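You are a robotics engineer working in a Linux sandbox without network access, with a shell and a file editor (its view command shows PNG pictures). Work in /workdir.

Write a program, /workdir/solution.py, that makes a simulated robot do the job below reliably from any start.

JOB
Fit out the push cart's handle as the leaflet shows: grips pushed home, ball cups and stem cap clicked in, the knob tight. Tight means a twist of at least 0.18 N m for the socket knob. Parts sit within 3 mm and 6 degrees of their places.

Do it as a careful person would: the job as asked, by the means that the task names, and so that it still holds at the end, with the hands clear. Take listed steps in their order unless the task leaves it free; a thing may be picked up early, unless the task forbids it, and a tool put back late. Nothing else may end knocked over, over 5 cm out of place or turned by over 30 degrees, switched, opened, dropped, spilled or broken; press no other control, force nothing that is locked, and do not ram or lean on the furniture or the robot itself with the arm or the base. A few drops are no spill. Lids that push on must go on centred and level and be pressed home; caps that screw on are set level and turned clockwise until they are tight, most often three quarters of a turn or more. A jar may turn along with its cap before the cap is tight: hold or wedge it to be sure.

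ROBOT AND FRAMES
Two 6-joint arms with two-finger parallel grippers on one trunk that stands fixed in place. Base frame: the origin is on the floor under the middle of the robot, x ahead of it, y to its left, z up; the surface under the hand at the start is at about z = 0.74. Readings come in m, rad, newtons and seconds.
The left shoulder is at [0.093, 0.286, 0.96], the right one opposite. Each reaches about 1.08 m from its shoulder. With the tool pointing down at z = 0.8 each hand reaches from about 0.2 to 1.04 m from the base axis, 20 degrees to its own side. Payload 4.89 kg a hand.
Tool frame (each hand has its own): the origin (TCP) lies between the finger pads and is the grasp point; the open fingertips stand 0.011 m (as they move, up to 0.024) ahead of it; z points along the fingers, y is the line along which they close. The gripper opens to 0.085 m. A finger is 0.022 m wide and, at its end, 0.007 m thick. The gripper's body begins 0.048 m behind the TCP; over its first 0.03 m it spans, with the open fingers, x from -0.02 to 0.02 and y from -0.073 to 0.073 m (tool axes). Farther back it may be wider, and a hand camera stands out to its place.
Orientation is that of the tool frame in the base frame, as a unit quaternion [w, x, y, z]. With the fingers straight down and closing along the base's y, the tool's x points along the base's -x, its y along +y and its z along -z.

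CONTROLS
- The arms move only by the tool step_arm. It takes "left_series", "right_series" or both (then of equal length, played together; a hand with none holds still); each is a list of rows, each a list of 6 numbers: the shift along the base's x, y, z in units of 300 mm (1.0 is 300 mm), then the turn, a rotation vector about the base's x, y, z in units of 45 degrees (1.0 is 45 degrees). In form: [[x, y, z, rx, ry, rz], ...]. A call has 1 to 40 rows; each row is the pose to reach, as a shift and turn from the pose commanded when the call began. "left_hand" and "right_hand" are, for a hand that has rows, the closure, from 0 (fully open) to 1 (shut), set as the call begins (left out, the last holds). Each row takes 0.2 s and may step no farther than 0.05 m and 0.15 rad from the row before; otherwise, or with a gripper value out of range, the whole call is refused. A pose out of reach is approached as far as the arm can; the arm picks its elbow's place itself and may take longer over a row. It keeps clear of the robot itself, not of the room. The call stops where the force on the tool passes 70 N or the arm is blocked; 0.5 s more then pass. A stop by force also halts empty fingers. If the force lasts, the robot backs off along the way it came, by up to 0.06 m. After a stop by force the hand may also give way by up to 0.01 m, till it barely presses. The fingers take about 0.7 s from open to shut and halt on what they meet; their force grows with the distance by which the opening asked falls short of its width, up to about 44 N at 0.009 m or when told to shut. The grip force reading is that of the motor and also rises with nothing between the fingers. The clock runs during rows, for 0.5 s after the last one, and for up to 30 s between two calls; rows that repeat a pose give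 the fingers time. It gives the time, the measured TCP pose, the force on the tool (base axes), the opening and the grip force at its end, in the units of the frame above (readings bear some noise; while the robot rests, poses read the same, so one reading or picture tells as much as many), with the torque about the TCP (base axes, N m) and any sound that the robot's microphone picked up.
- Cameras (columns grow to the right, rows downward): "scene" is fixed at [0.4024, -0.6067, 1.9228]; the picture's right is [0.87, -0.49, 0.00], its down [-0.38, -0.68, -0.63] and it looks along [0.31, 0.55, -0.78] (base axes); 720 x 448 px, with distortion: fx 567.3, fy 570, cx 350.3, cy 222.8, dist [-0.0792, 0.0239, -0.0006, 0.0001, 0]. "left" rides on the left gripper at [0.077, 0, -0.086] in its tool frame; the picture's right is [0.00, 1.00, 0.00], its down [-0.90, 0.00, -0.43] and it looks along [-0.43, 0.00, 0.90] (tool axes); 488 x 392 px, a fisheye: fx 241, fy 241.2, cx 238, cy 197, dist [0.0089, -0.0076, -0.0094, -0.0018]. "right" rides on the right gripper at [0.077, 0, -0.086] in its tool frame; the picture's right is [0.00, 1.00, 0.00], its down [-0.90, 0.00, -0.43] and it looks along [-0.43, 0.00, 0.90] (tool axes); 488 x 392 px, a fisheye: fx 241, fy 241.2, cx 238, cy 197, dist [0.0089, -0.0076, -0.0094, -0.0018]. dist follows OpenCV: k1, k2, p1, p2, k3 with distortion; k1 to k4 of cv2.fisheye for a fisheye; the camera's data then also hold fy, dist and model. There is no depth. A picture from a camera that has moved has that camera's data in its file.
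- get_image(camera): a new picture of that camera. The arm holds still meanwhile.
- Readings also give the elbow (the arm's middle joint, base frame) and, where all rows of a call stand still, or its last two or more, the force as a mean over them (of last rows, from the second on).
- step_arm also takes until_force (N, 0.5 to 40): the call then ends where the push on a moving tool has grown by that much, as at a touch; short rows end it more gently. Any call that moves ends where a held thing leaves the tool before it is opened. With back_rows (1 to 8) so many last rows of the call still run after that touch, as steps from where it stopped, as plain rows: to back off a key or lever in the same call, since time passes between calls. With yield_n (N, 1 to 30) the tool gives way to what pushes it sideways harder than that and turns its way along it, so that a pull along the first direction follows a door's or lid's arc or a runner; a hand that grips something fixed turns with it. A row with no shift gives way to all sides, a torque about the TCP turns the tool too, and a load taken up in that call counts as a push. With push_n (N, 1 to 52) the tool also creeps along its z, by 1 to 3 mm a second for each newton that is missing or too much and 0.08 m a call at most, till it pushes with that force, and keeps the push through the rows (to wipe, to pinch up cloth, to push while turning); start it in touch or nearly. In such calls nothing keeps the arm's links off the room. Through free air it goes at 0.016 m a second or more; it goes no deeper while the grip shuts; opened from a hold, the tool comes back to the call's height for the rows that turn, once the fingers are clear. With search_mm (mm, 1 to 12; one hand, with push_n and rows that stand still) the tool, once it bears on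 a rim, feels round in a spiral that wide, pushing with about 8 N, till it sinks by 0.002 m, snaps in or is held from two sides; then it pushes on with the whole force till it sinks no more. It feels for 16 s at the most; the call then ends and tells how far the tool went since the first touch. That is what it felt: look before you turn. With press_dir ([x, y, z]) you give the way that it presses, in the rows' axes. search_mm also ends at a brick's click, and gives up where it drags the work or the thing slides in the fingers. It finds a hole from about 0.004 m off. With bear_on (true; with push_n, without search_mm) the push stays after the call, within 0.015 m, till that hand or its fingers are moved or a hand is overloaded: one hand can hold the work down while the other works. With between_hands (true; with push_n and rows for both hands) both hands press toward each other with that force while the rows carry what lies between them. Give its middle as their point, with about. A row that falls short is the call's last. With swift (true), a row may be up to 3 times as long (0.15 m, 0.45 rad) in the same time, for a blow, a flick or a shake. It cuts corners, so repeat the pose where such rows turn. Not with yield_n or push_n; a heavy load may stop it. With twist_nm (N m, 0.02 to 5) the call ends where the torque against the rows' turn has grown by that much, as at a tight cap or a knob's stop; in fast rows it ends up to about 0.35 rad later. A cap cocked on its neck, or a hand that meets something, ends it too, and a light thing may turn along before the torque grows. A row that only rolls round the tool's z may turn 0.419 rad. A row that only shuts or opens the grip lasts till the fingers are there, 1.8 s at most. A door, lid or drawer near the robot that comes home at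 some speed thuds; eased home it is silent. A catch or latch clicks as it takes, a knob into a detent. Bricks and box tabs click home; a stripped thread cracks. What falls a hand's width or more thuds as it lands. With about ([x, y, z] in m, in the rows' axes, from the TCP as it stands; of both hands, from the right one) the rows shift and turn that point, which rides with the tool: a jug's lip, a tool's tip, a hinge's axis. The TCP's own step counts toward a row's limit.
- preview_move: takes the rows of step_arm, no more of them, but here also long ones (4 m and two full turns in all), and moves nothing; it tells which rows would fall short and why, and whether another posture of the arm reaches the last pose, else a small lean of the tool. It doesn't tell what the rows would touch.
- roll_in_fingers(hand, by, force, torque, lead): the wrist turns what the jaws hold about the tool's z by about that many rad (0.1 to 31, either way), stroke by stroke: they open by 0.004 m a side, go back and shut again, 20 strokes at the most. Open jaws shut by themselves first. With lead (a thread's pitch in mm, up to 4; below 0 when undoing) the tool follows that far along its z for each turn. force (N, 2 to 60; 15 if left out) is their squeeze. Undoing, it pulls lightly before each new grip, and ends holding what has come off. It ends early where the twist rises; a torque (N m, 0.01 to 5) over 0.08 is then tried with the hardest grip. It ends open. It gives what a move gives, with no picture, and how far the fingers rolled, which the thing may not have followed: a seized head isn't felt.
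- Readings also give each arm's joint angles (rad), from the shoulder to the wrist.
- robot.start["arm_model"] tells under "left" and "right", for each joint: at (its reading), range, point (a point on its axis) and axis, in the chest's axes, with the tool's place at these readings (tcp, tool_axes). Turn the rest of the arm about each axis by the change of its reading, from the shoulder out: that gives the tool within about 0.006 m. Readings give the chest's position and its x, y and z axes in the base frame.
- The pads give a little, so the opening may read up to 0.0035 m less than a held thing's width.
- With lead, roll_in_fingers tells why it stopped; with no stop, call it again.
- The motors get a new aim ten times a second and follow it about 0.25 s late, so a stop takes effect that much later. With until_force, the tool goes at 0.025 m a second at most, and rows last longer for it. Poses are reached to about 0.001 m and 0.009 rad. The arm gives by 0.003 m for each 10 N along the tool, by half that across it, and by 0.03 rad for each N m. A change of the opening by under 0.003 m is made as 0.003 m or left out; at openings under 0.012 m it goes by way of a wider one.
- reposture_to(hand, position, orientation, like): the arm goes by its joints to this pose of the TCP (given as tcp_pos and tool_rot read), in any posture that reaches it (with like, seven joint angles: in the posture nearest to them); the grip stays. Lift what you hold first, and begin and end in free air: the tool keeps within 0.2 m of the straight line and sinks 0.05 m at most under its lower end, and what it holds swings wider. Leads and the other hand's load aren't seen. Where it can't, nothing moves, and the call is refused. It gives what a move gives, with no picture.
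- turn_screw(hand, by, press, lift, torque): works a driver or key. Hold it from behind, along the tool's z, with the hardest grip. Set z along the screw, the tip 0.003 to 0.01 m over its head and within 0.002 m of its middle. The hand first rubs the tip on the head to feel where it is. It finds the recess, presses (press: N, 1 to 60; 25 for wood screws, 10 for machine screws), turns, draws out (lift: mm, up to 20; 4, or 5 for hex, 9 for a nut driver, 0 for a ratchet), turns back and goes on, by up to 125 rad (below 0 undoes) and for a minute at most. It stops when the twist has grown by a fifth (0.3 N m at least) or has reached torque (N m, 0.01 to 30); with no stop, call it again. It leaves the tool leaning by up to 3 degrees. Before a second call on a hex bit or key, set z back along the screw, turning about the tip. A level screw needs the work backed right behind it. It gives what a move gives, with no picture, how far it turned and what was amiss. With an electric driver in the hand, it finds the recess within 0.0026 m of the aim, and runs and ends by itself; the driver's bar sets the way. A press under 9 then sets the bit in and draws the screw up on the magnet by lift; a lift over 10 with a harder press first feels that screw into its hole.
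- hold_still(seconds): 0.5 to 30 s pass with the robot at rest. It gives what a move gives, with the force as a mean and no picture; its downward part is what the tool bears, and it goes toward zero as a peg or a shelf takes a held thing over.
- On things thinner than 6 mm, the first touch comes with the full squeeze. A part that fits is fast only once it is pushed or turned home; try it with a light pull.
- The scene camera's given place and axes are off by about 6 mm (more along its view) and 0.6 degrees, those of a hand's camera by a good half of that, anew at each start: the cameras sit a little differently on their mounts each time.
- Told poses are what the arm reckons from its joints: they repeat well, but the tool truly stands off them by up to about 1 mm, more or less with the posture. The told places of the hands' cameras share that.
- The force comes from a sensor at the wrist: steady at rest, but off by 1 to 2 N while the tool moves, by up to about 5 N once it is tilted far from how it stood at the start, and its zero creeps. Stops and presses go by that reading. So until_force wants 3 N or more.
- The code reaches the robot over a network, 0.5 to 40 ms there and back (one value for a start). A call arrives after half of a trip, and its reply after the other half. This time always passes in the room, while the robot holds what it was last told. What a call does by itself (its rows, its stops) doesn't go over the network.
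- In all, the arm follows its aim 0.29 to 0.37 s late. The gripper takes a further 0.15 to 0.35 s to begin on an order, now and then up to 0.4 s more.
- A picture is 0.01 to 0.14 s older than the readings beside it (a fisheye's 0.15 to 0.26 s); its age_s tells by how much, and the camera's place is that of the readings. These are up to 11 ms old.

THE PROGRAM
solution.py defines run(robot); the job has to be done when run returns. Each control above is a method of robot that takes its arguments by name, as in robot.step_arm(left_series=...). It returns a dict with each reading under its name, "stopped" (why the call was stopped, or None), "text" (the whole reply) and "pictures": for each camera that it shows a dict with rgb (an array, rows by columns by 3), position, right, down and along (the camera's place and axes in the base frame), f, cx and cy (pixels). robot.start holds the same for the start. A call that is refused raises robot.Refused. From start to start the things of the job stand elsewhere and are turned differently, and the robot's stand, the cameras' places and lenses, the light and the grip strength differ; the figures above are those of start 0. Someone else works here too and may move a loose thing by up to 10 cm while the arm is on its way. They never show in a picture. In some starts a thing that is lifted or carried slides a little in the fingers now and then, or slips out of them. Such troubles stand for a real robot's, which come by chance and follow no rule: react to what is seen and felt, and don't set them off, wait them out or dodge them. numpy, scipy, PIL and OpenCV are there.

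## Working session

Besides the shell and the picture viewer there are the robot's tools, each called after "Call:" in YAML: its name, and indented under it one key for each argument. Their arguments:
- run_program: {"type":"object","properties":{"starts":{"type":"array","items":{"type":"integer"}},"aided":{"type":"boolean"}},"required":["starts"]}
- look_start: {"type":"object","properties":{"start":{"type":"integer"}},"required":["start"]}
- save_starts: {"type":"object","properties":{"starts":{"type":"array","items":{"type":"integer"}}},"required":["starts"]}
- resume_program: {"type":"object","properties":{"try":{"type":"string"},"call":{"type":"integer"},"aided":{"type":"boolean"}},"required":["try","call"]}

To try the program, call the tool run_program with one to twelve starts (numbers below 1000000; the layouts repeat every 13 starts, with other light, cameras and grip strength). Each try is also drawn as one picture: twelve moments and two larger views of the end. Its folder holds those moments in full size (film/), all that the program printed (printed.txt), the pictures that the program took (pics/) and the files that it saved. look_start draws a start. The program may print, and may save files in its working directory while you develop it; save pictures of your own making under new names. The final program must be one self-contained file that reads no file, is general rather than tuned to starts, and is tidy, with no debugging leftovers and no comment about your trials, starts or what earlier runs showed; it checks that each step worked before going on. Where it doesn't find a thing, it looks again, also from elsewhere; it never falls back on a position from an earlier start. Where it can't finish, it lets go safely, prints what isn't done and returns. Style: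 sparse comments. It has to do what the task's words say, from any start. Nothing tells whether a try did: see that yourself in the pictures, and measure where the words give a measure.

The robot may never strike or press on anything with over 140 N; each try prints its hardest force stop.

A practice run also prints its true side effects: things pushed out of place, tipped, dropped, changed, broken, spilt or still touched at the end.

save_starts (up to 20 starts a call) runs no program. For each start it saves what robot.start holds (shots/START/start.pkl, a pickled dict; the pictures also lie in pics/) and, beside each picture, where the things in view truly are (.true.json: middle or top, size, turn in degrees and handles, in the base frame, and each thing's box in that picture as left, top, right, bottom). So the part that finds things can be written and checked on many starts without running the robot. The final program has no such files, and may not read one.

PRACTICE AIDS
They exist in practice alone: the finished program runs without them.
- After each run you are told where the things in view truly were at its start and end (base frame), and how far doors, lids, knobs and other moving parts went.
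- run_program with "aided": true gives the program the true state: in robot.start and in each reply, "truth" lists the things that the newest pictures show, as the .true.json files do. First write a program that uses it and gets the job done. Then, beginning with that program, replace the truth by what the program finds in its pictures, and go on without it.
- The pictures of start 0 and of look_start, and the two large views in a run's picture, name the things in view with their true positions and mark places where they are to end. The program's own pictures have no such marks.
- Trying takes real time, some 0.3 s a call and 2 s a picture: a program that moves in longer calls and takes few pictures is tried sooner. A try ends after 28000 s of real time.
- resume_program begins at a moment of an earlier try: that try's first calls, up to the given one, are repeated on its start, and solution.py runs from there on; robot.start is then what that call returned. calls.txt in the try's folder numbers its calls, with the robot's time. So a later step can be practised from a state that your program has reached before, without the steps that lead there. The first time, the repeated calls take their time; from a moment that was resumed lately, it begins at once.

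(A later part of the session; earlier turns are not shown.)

```bash
cd /workdir && cat p7_job.py
```

```text
# ---------------------------------------------------------------- the job

FAR_CORNER = np.array([1.12, 0.6])
SEARCH_ORDER = [BALLS, LIDS, SOCKETS, CAPS, CUPS, BRUSHES, TEES, PENCILS, HOLDERS, GRIPS, TUBES, KNOBS]
GRIP_LANES = Shape([slab(BAR_X - 35, BAR_X + 35, -BAR_END - 125, BAR_END + 125, -50, 60)])
TIGHT_TWIST = 0.3
SURE = 0.66


def vantage(x, y, z, yaw=0, pitch=0):
    return frame([x, y, z], pointing(yaw * DEG, pitch * DEG))


def upright(part):
    """A part's pose; for a tee in its rack, without the lean that the jaws will take out of it."""
    if part.kind is not TEES or part.fallen:
        return part.pose
    return pivoted(part.pose, swing(part.pose[:3, 2], UP), np.array(TEES.hold) * MM)


def in_place(kind, pose, goal):
    """Whether a part is seen in its seat; a tee has play in its hole."""
    axis = 0 if kind is GRIPS else 2
    lean = 0 if kind is BALLS else np.arccos(min(abs(pose[:3, axis] @ goal[:3, axis]), 1))
    off = norm(carry(pose, kind.shape.middle) - carry(goal, kind.shape.middle))
    play = 1.6 if kind is TEES else 1
    return off < 3.3 * play * MM and lean < 5.5 * play * DEG


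class Job:
    def __init__(self, robot):
        self.rig = Rig(robot)
        self.hands = self.rig.hands
        self.parts, self.fixtures, self.console = [], [], {}
        self.corner = AREA_LOW

    @property
    def bench(self):
        return BENCHTOP, frame([*self.corner, BENCH])

    def things(self, hand=None, but=(), loose=True):
        console = self.console.get(hand or self.hands[0])
        return [(shape, console) for shape in (BODY, BOARD, STUDS) if console is not None] + self.fixtures + [
            (part.kind.shape, part.pose) for part in self.parts
            if part not in but and not part.lost and (loose or part.seated)]

    def filled(self, kinds):
        return [(kind.shape, self.console[self.hands[0]] @ seat) for kind in kinds for seat in kind.seats]

    def plan_seating(self, part, seat, things):
        if part.fallen and part.kind not in PEGS:
            return None
        goals = {hand: self.console[hand] @ seat for hand in self.hands}
        return next(plan_moves(self.hands, part, [goals], things, True), None)

    # ------------------------------------------------------------ looking

    def first_look(self):
        views = []
        for x, apart in ((0.8, 0.28), (0.7, 0.2), (0.88, 0.38)):
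            self.rig.move_both([vantage(x, 0.12 + hand.sign * apart, 0.97) for hand in self.hands])
            views += [hand.look() for hand in self.hands]
            rough = spot(views, CONSOLE, frame(DECK * UP, yaw=-45 * DEG), 90 * DEG, cell=4 * MM, most=1)
            if rough:
                return views, rough[0][0]
        raise DeadEnd("the console was not found")

    def survey(self):
        """Measures the console with each hand's camera, and finds the parts."""
        left, right = self.hands
        views, console = self.first_look()
        close = {left: [vantage(0.03, 0.04, 0.11), vantage(0.03, 0.03, 0.1, -80), vantage(0.07, 0.03, 0.1, -10, 28),
                        vantage(-0.01, 0.11, 0.1, 70)],
                 right: [vantage(0.025, -0.075, 0.11, 10), vantage(0.01, -0.065, 0.11, 90),
                         vantage(0.07, -0.07, 0.11, 25, 28), vantage(-0.01, -0.15, 0.11, -50)]}
        wide = {left: [vantage(0.92, 0.42, 0.92, 0, 20), vantage(0.72, 0.38, 0.93)],
                right: [vantage(0.92, -0.24, 0.93, 0, 25), vantage(0.72, -0.25, 0.95, -20)]}
        for near, far in ((left, right), (right, left)):
            own = []
            for pose, other in itertools.zip_longest(close[near], wide[far]):
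                goals = {near: console @ pose, far: far.tool if other is None else other}
                self.rig.move_both([goals[left], goals[right]])
                own.append(near.look())
                views += own[-1:] + ([] if other is None else [far.look()])
            measured = calibrate(own, console)
            if measured is None:
                raise Trouble("the console was not seen clearly")
            self.console[near] = measured
            log("calibration", near.side, measured[:3, 3], near.eye.seat * 1e3)
        self.corner = spot_bench_corner(views)
        for kind in SEARCH_ORDER:
            poses = find(views, kind, self.things(), self.corner, FAR_CORNER, len(kind.seats))
            self.parts += [Part(kind, pose) for pose in poses]
            self.parts += [Part(kind, console, lost=True) for _ in kind.seats[len(poses):]]
        self.fixtures += spot_leaflet(views, self.things())
        for kinds, margin, height in (([BALLS], 24, 12), (PEGS, 21, 20)):
            row = [part.pose for part in self.parts if part.kind in kinds and not part.lost]
            self.fixtures += [rack_under(row, margin, height)] if len(row) > 1 else []
        log("missing", [part.kind.name for part in self.parts if part.lost])
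        return True

    def look_from(self, hand, pose, avoid=()):
        self.travel(hand, pose, OPEN, avoid=avoid)
        return hand.look()

    def look_around(self, part, place, height):
        """Looks at a place from three sides, and keeps clear of the part whichever way up it may be there."""
        hands = sorted(self.hands, key=lambda hand: abs(hand.base[1] - place[1]))
        tall = np.ptp(part.kind.shape.points[:, 2])
        space = Shape([rod(45, 0, max(place[2] - BENCH + tall / 2, tall) / MM)]), frame([*place[:2], BENCH])
        return [self.look_from(hand, pose, [space])
                for hand, pose in viewpoints(hands, place, self.things(but=[part]), space, height)]

    def inspect(self, part, place, guesses=()):
        """Looks closely at a place; returns the part's pose if it is there, and how sure that is."""
        known, views = self.things(but=[part]), self.look_around(part, place, 0.065)
        pose, support = fit_anyhow(views, part.kind, known, self.bench, place, guesses) if len(views) > 1 else (None, 0)
        log("inspected", part.kind.name, place, len(views), None if pose is None else (carry(pose, part.kind.shape.middle).round(4).tolist(), round(tilt_of(pose))), keep(part, place, known, len(views)))
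        [show(view, [] if pose is None else [(part.kind.shape, pose)], f"inspect{k}") for k, view in enumerate(views)]
        return pose, support

    def search(self, part, views=()):
        """Finds a part again, near where it was or else anywhere on the bench; returns whether it did."""
        kind, near, views, tried, best = part.kind, part.middle[:2], list(views), [], 0
        part.lost = part.strayed = True
        for reach in (0.18, 1.0):
            if reach < 1:
                views += self.look_around(part, np.r_[np.clip(near, self.corner, [0.92, 0.56]), BENCH + 0.02], 0.16)
            else:
                views += [self.look_from(self.hands[y < 0.09], vantage(x, y, 0.96, 0, pitch))
                          for y in (0.45, 0.22, -0.02, -0.26) for x, pitch in ((0.7, 0), (0.9, 20))]
            low, high = np.maximum(near - reach, self.corner), np.minimum(near + reach, FAR_CORNER)
            for lead in leads(views, kind, self.things(), self.bench, low, high):
                if best < SURE and all(norm(lead - other) > 0.025 for other in tried):
                    tried.append(lead)
                    pose, support = self.inspect(part, lead)
                    if support > best:
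                        part.pose, best = pose, support
            if best > (SURE if kind.shape.colour == "dark" and part.fallen else 0):
                break
        part.lost = not best
        note("refound", self.hands[0], part) if best else 0
        return not part.lost

    def sight(self, hand, part):
        """Looks at a loose part from where the hand is; returns whether it is about where it was."""
        view, before = hand.look(), part.middle
        pose, quality = refine([view], part.kind, part.pose, self.things(hand, [part]), 5)
        log("sighted", part.kind.name, between(part.pose, pose) * 1e3, round(quality, 2))
        show(view, [(part.kind.shape, pose)], "take")
        if quality > 0.35:
            part.pose = pose
            return norm(part.middle - before) < 5 * MM
        hover, opening, labelled = hand.tool, hand.width, part.pose
        unmoved = self.search(part, [view]) and norm(part.middle - before) <= 5 * MM
        if not unmoved or part.kind not in RACKED or part.fallen:
            return False
        part.pose = frame(part.pose[:3, 3], turn(swing(labelled[:3, 2], part.pose[:3, 2])) @ labelled[:3, :3])
        self.travel(hand, hover, opening)
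        return True

    # ------------------------------------------------------------ carrying

    def travel(self, hand, goal, opening=None, avoid=()):
        for other in self.hands:
            if other is not hand and norm(between(other.tool, other.home)[:3]) > 0.02:
                self.hop(other, other.home, avoid=avoid)
        self.hop(hand, goal, opening, 2, avoid)

    def hop(self, hand, goal, opening=None, rest=0, avoid=()):
        things = [*self.things(hand, [hand.part]), *avoid]
        if hand.part:
            hand.follow(low_route(hand, goal, things, self.corner[0]) + [goal] * (rest + 1))
        else:
            corners = high_route(hand, goal, max(hand.width, opening or 0), things)
            hand.move(*corners, opening=opening, stride=0.045, rest=rest)

    def take(self, part, plan):
        hand, kind = plan.hand, part.kind
        grasp = upright(part) @ plan.spin @ plan.grasp
        top = carry(part.pose, kind.shape.points)[:, 2].max()
        self.travel(hand, shifted(grasp, max(top + 0.036 - grasp[2, 3], 0.03) * UP), plan.opening)
        if not self.sight(hand, part):
            raise Trouble(f"the {kind.name} has moved")
        grasp = upright(part) @ plan.spin @ plan.grasp
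        above = shifted(grasp, (hand.tool[2, 3] - grasp[2, 3] - 0.006) * UP)
        hand.move(above)
        if plan.room < 3 * MM or part.fallen:
            hand.settle(above)
        slim = kind in (TEES, PENCILS) and 60 < tilt_of(part.pose) < 120
        for _ in range(2):
            if hand.tool[2, 3] - grasp[2, 3] > (-1 if slim else 2) * MM:
                hand.feel(shifted(grasp, -4 * MM * slim * UP), 5 if slim else 6, 5 * MM if slim else 0.01)
        caught = hand.tool[2, 3] - grasp[2, 3] < (8 if part.fallen and kind in (TUBES, SOCKETS) else 3) * MM
        if caught:
            hand.jaws(26 * MM if kind is GRIPS else 0)
            log("grasp miss", between(hand.tool, grasp) * 1e3, hand.width)
            caught = hand.grips(kind)
        if not caught:
            part.failures.append(grasp)
            hand.jaws(plan.opening)
            hand.move(above)
            raise Trouble(f"the {kind.name} was not caught")
        part.pose = part.pose @ plan.spin
        hand.part, hand.held = part, inv(hand.tool) @ part.pose
        hand.held[1, 3] -= (inv(hand.tool) @ grasp)[1, 3]
        note("grasped", hand)
        if kind not in PEGS or part.fallen:
            shift = way_clear(hand, part, self.things(hand, [part]))
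            if shift.any():
                log("drawing out", shift * 1e3)
                hand.move(shifted(hand.tool, 2 * MM * UP), shifted(hand.tool, shift), stride=0.01)
        hand.move(shifted(hand.tool, (0.024 if kind in PEGS else 0.012) * UP), stride=0.012)

    def check_hold(self, hand, refit=refit_held):
        """Looks how the part sits in the fingers; returns the picture and how well the part was seen."""
        view, part = hand.look(), hand.part
        held, support = refit(view, part.kind, hand.held, self.things(hand, [part]))
        log("held", between(hand.held, held) * 1e3, round(support, 2))
        note("aim", hand)
        hand.held = held
        return view, support

    def let_go(self, hand):
        part = hand.part
        part.pose, hand.part = hand.tool @ hand.held, None
        hand.jaws((part.kind.width + 6) * MM)
        hand.move(*raised(hand.tool, 15, 45), stride=0.02, rest=2)

    def set_down(self, hand, goal):
        """Puts the held part on the bench or back in its rack."""
        part = hand.part
        self.travel(hand, shifted(goal, 0.035 * UP) @ inv(hand.held))
        self.check_hold(hand)
        hand.move(shifted(goal, 0.025 * UP) @ inv(hand.held))
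        hand.feel(shifted(goal, -0.008 * UP) @ inv(hand.held), 4)
        self.let_go(hand)
        part.lost = part.fallen or abs(part.pose[2, 3] - goal[2, 3]) > 4 * MM
        part.pose = frame([*part.pose[:2, 3], goal[2, 3]], goal[:3, :3])

    def free_places(self, part, things):
        """Places on the bench that stay clear of the whole job, the nearest first."""
        kind, console = part.kind, self.console[self.hands[0]]
        seat = console @ kind.seats[0]
        things = things + self.filled(STEPS)
        if not all(other.seated for other in self.parts if other.kind is GRIPS):
            things.append((GRIP_LANES, console))
        length, size = [kind.shape.radius] * 2 if kind in PEGS else np.ptp(kind.shape.points[:, :2], axis=0) / 2
        low = self.corner + [size, length] + 0.02 + 0.05 * (part.fallen or kind is BALLS)
        grid = np.dstack(np.meshgrid(*map(np.arange, low, (1.0, 0.56 - length), (0.015, 0.015)))).reshape(-1, 2)
        body = [end * (length - size) * seat[:3, 0] + (BENCH + z) * UP for end in (-1, 1) for z in (0.008, 0.03, 0.055)]
        room = np.min([shape.distances(pose, np.c_[grid, np.zeros(len(grid))] + point, 0.15)
                       for shape, pose in things for point in body], 0) - size
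        cost = norm(grid - part.middle[:2], axis=1) + 0.5 * norm(grid - seat[:2, 3], axis=1) \
            + 6 * np.maximum((0.08 if part.fallen else 0.04) - room, 0)
        spots = [grid[k] for k in np.argsort(cost) if room[k] > (-0.015 if kind in PEGS else 0.012)]
        return [dict.fromkeys(self.hands, frame([*xy, BENCH], seat[:3, :3])) for xy in spots[:90:6] + spots[90:390:20]]

    def plan_aside(self, part, things, roundabout=False):
        """A move that turns a fallen part up or makes a part ready to fit; if roundabout, one that leads to that."""
        kind = part.kind
        later = things + self.filled(STEPS[:STEPS.index(kind)])
        plans = plan_moves(self.hands, part, self.free_places(part, things), things, False)
        for plan in itertools.islice(plans, 4 if roundabout else None):
            moved = Part(kind, plan.goal)
            if (moved.fallen and tilt_of(moved.pose) < tilt_of(part.pose) - 40
                    or self.plan_seating(moved, kind.seats[0], later) or roundabout and self.plan_aside(moved, things)):
                return plan
        return None

    def set_aside(self, part):
        """Moves a part to a free place; returns whether there was a way to."""
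        things = self.things(but=[part])
        plan = self.plan_aside(part, things) or part.fallen and self.plan_aside(part, things, True)
        if plan:
            log("===== aside", part.kind.name, plan.hand.side, round(plan.room * 1e3, 1), plan.goal[:3, 3], pitches(part, plan), round(tilt_of(plan.goal)))
< truncated lines 279-288 >
...80 - tilt_of(tool)), shift * 1e3)
            part.failures.append(tool)
            self.travel(hand, *raised(tool, 30), 0)
            hand.feel(*raised(tool, -10), 4)
            hand.play(hand.line(hand.tool, shifted(hand.tool, shift), 4 * MM), push_n=5, press_dir=[0, 0, -1])
            hand.move(*raised(hand.tool, 5, 45), stride=0.01)
            part.pose, part.lost = shifted(part.pose, shift), True
        return bool(plan)

    # ------------------------------------------------------------ seating

    def short(self, hand, goal):
        """How many mm the held part is from home."""
        return between(goal, hand.tool @ hand.held)[:3] @ way_out(hand.part.kind, goal) / MM

    def feel_foot(self, hand, goal):
        """Finds the height of a held peg's foot by touching the console beside its hole."""
        kind = hand.part.kind
        beside = shifted(goal, (kind.entry * UP + 7 * hand.tool[:3, 1]) * MM) @ inv(hand.held)
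        hand.move(*raised(beside, 15), rest=1)
        if not hand.feel(*raised(beside, -14), 3, 1.5 * MM):
            raise Trouble(f"the {kind.name} does not sit in the fingers as it should")
        log("foot", round(self.short(hand, goal) - kind.entry, 1))
        hand.held = shifted(hand.held, (kind.entry - self.short(hand, goal)) * MM * UP @ hand.tool[:3, :3])
        hand.move(*raised(hand.tool, 8), lined_up(kind, goal) @ inv(hand.held), stride=0.01, rest=2)

    def aim(self, hand, goal, again):
        """Looks at the held part over its goal; returns the goal as this picture has it."""
        part, console, taken = hand.part, self.console[hand], hand.held
        view, support = self.check_hold(hand, refit_peg if part.kind in PEGS else refit_held)
        if part.kind in PEGS and (again or not support):
            self.feel_foot(hand, goal)
            view, support = self.check_hold(hand, partial(refit_peg, felt=True))
        elif norm(between(taken, hand.held)[:3]) > 8 * MM:
            self.travel(hand, lined_up(part.kind, goal) @ inv(hand.held))
            view, support = self.check_hold(hand)
        held = (part.kind.shape, view.tool @ hand.held)
        seen, sure = fit_pose([view], CONSOLE, console, steps(x=0.7, y=0.7, z=0.2), (2, 2),
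                              self.things(hand, [part])[3:] + [held])
        log("console", between(console, seen) * 1e3, round(sure, 2))
        show(view, [held, (CONSOLE, seen)], "aim")
        if support < 0.35:
            raise Trouble(f"the {part.kind.name} does not sit in the fingers as it should")
        return seen @ inv(console) @ goal if sure > 0.4 else goal

    def enter(self, hand, goal):
        """Leads the held part into its seat till it bears; returns the goal as last seen."""
        kind = hand.part.kind
        way = way_out(kind, goal)
        enough = {GRIPS: kind.entry - 8, KNOBS: 7.4, LIDS: 3, BALLS: 3}.get(kind, kind.entry / 2)
        for attempt, (ahead, aside) in enumerate(((0, 0), (0, 0), (1.6, 0), (-1.6, 0), (0, 1.2), (0, -1.2))):
            start = lined_up(kind, goal) @ inv(hand.held)
            hand.move(start, stride=0.01, rest=2) if attempt else self.travel(hand, start)
            side = hand.tool[:3, 1]
            seen = shifted(self.aim(hand, goal, attempt > 0), (ahead * np.cross(side, way) + aside * side) * MM)
            home = seen @ inv(hand.held)
            mouth = shifted(home, way * (kind.entry + 2.5) * MM)
            self.rig.snaps = 0
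            touched = hand.feel(mouth, 5)
            if not touched:
                hand.settle(mouth)
                depth = {GRIPS: kind.entry - 15}.get(kind, -6) * MM
                touched = kind is TEES and hand.feel(shifted(home, way * (kind.entry - 4) * MM), 3, 1.5 * MM)
                touched = touched or hand.feel(shifted(home, way * depth), 8 if kind is GRIPS else 4)
            log("first touch", touched, round(self.short(hand, seen), 2), between(hand.tool, home) * 1e3)
            if self.short(hand, seen) > enough and kind is not TEES:
                hand.search(-way, min(4 + 2 * attempt, 8))
                log("searched", round(self.short(hand, seen), 2), between(hand.tool, home) * 1e3)
            if self.short(hand, seen) <= enough and (touched or kind is GRIPS):
                return seen
            hand.move(shifted(hand.tool, way * max(kind.entry + 8 - self.short(hand, seen), 8) * MM), stride=0.005)
        hand.part.failures.append(goal @ inv(hand.held))
        raise Trouble(f"the {kind.name} did not go in")

    def push_home(self, hand, goal):
        """Pushes a grip up to its collar, with a fresh hold as long as a gap shows and shrinks."""
        part, way, held, gap = hand.part, way_out(GRIPS, goal), hand.held, np.inf
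        for force in (32, 40, 40):
            hand.jaws(0)
            hand.feel(shifted(hand.tool, -way * (self.short(hand, goal) + 16) * MM), force)
            log("pushed", round(self.short(hand, goal), 2))
            self.let_go(hand)
            view = hand.look()
            freedom = [np.r_[way * MM, 0, 0, 0]] + steps(x=0.4, z=0.3, rx=0.3, rz=0.3)
            pose, support = fit_pose([view], GRIP, goal, freedom, (40, 2), self.things(hand, [part]))
            before, gap = gap, between(goal, pose)[:3] @ way
            log("gap", round(gap * 1e3, 1), round(support, 2))
            show(view, [(GRIP, pose)], "gap")
            if support < 0.5:
                self.confirm(hand, part, goal)
                return
            if gap < (4 if before - gap < 0.7 * MM else 2.2) * MM:
                return
            grasp = shifted(goal, gap * way) @ inv(held)
            hand.move(*raised(grasp, 40, 0), opening=(GRIPS.width + 12) * MM, stride=0.01, rest=2)
            hand.part = part
        self.let_go(hand)
        raise DeadEnd("a foam grip does not go home")

    def click_in(self, hand, goal):
        """Presses a cup or the cap till it snaps: first in the jaws, then with the fingertips on its top."""
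        kind = hand.part.kind
        hand.push(-UP, 28, 8 * MM)
        log("pressed", round(self.short(hand, goal), 2), self.rig.snaps)
        self.let_go(hand)
        opening = 26 * MM if kind is CUPS else 0
        top = carry(goal, kind.shape.points)[:, 2].max() + finger_joints(opening)[1] * MM
        pose = frame([*goal[:2, 3], top], turn(swing(hand.tool[:3, 2], -UP)) @ hand.tool[:3, :3])
        for force in (28, 38):
            if not self.rig.snaps:
                hand.move(*raised(pose, 14), opening=opening, stride=0.01, rest=3)
                hand.push(-UP, force, 16 * MM)
                log("fingertips", (hand.tool[2, 3] - top) / MM, self.rig.snaps)
                hand.move(*raised(pose, 35), stride=0.02, rest=2)

    def tighten(self, hand, goal):
        """Turns the knob down a lobe at a time, and the last of the way by degrees."""
        grasp, aim = inv(hand.held), hand.tool
        start = frame([*goal[:2, 3], (hand.tool @ hand.held)[2, 3]], goal[:3, :3])
        idle = hand.reading("wrist_torque")[2]

        def pose(angle, down=0.0):
            return shifted(start, -(min(0.15 * stroke, 3) + down) * MM * UP) @ frame(yaw=-angle * DEG) @ grasp

        for stroke in range(50):
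            angle = 0
            while angle < 70:
                arc = [pose(a, 1.5 * (stroke < 3)) for a in np.arange(72, angle, -6)[::-1]]
                stopped = hand.play(arc + [pose(72)], start=aim, twist_nm=0.25)
                aim, angle = (hand.tool, yaw_of(grasp @ inv(hand.tool) @ start) / DEG) if stopped else (pose(72), 72)
                twists = []
                while stopped and (len(twists) < 3 or twists[-1] > 0.11) and len(twists) < 20:
                    angle += 1.2
                    hand.play([pose(angle)] * 3, start=aim)
                    aim = pose(angle)
                    twists.append(hand.reading("wrist_torque")[2] - idle)
                    log("twist", stroke, round(angle, 1), round(twists[-1], 2))
                    if sum(twists[-2:]) / 2 > TIGHT_TWIST:
                        self.let_go(hand)
                        return
            hand.jaws((KNOBS.width + 8) * MM)
            idle = (idle + hand.reading("wrist_torque")[2]) / 2
            hand.play([pose(a) for a in np.linspace(angle, 0, 12)[1:]], start=aim)
            aim = pose(0)
            hand.jaws(0)
            if not hand.grips(KNOBS):
                raise Trouble("the knob came off its stud")
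        self.let_go(hand)
        raise DeadEnd("the knob does not get tight")

    def seat(self, part, plan):
        hand, kind, goal = plan.hand, part.kind, plan.goal
        if kind is KNOBS:
            goal = stroke_start(hand, goal, plan.grasp, self.things(hand, [part]))
        goal = self.enter(hand, goal)
        fasten = {GRIPS: self.push_home, CAPS: self.click_in, CUPS: self.click_in, KNOBS: self.tighten}.get(kind)
        fasten(hand, goal) if fasten else self.let_go(hand)
        if kind is KNOBS:
            goal = frame(goal[:3, 3], part.pose[:3, :3])
        elif kind is not GRIPS:
            self.confirm(hand, part, goal)
        note("done", hand, part)
        part.pose, part.seated = goal, True

    def confirm(self, hand, part, goal):
        """Looks whether a part that has been let go sits in its seat; in doubt, from all sides."""
        kind, view, others = part.kind, hand.look(), self.things(hand, [part])
        pose, support = fit_pose([view], kind.shape, goal, steps(x=0.5, y=0.5, z=0.3, rx=1, ry=1), (2, 2), others)
        coloured = view.filling(kind.shape, pose, others)[1]
        log("seated", between(goal, pose) * 1e3, round(coloured, 2), round(support, 2))
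        show(view, [(kind.shape, pose)], "done")
        heard = self.rig.snaps or kind not in (CAPS, CUPS)
        if heard and support > (0.4 if kind is TEES else 0.55) and coloured > 0.35 and in_place(kind, pose, goal):
            return
        pose, _ = self.inspect(part, carry(goal, kind.shape.middle), [goal])
        if pose is None or part.kind is not BALLS and pose[2, 2] < 0 or not in_place(kind, pose, goal):
            part.pose, part.lost, part.strayed = goal if pose is None else pose, pose is None, True
            raise Trouble(f"the {kind.name} does not sit in its place")

    # ------------------------------------------------------------ the steps

    def advance(self, kind, seat):
        """Fits a part to the seat and returns True, or else moves one thing that stands in the way of that."""
        loose = sorted((part for part in self.parts if part.kind is kind and not part.seated),
                       key=lambda part: -part.strayed - part.pose[1, 3] * (np.sign(seat[1, 3]) if kind is GRIPS else 1))
        if not loose:
            part = Part(kind, self.console[self.hands[0]] @ seat)
            if not self.search(part):
                raise DeadEnd(f"no {kind.name} was found")
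            self.parts.append(part)
            return False
        movable = [part for part in self.parts if not part.seated and (part.kind not in RACKED or part.strayed)]
        for part in loose:
            plan = self.plan_seating(part, seat, self.things(but=[part]))
            if plan and not crowding(part, plan, [other for other in movable if other is not part], 3 * MM):
                log("=====", kind.name, plan.hand.side, round(plan.room * 1e3, 1), round(plan.cost, 2), pitches(part, plan))
                self.take(part, plan)
                self.seat(part, plan)
                return True
            if part.fallen and not plan and self.set_aside(part):
                return False
        for move, part in itertools.product((self.set_aside, self.drag), loose):
            others = [other for other in movable if other is not part]
            plan = self.plan_seating(part, seat, self.things(but=movable + [part]))
            crowd = crowding(part, plan, others, ROOMY) if plan else []
            if any(map(move, crowd + [part] * (part in movable))):
                return False
        raise DeadEnd(f"there is no way to get at the {kind.name}")

    def free_hemmed(self):
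        """Moves a part aside that earlier steps would hem in; returns whether none is left."""
        for part in self.parts:
            earlier = self.filled(STEPS[:STEPS.index(part.kind)])
            if part.kind not in RACKED and clearance(part.kind.shape.points, [part.pose], earlier, 0.05) < 0.045:
                plan = self.plan_seating(part, part.kind.seats[0], self.things(loose=False) + earlier)
                if (plan is None or plan.room < 4 * MM) and self.set_aside(part):
                    return False
        return True

    def put_away(self, hand):
        """Puts down what a hand still holds after a mishap."""
        part = hand.part
        if not hand.grips(part.kind):
            part.pose, part.lost, hand.part = hand.tool @ hand.held, True, None
            note("dropped", hand, part)
            return
        hand.move(shifted(hand.tool, 0.02 * UP))
        things = self.things(but=[part])
        places = [] if part.kind in RACKED else self.free_places(part, things)
        plan = next(plan_moves(self.hands, part, places, things, False), None)
        self.set_down(hand, plan.goal if plan else part.pose)

    def recover(self):
        for hand in self.hands:
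            if hand.part:
                self.put_away(hand)
        for part in [part for part in self.parts if part.lost]:
            if not self.search(part):
                self.parts.remove(part)

    def persist(self, step, *arguments):
        """Repeats a step until it reports that it is done, and clears up after each mishap."""
        reason = "it makes no headway"
        for _ in range(12):
            try:
                self.recover()
                if step(*arguments):
                    return
            except Trouble as trouble:
                log("TROUBLE", trouble)
                reason = trouble
        raise DeadEnd(reason)

    def withdraw(self):
        """Leaves both hands empty and clear of the work."""
        for hand in self.hands:
            with suppress(Trouble):
                if hand.part:
                    self.put_away(hand)
            with suppress(Trouble):
                if hand.part:
                    hand.feel(shifted(hand.tool, (BENCH - hand.tool[2, 3]) * UP), 4, 0.01)
                    self.let_go(hand)
            with suppress(Trouble):
                self.hop(hand, hand.home)


def run(robot):
    job = Job(robot)
    remaining = [(kind, seat) for kind in STEPS for seat in kind.seats]
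    try:
        job.persist(job.survey)
        job.persist(job.free_hemmed)
        while remaining:
            job.persist(job.advance, *remaining[0])
            remaining.pop(0)
    except DeadEnd as reason:
        print(f"Stopped: {reason}. Not fitted: {', '.join(kind.name for kind, _ in remaining)}.")
    else:
        print("The handle is fitted out.")
    finally:
        job.withdraw()
```

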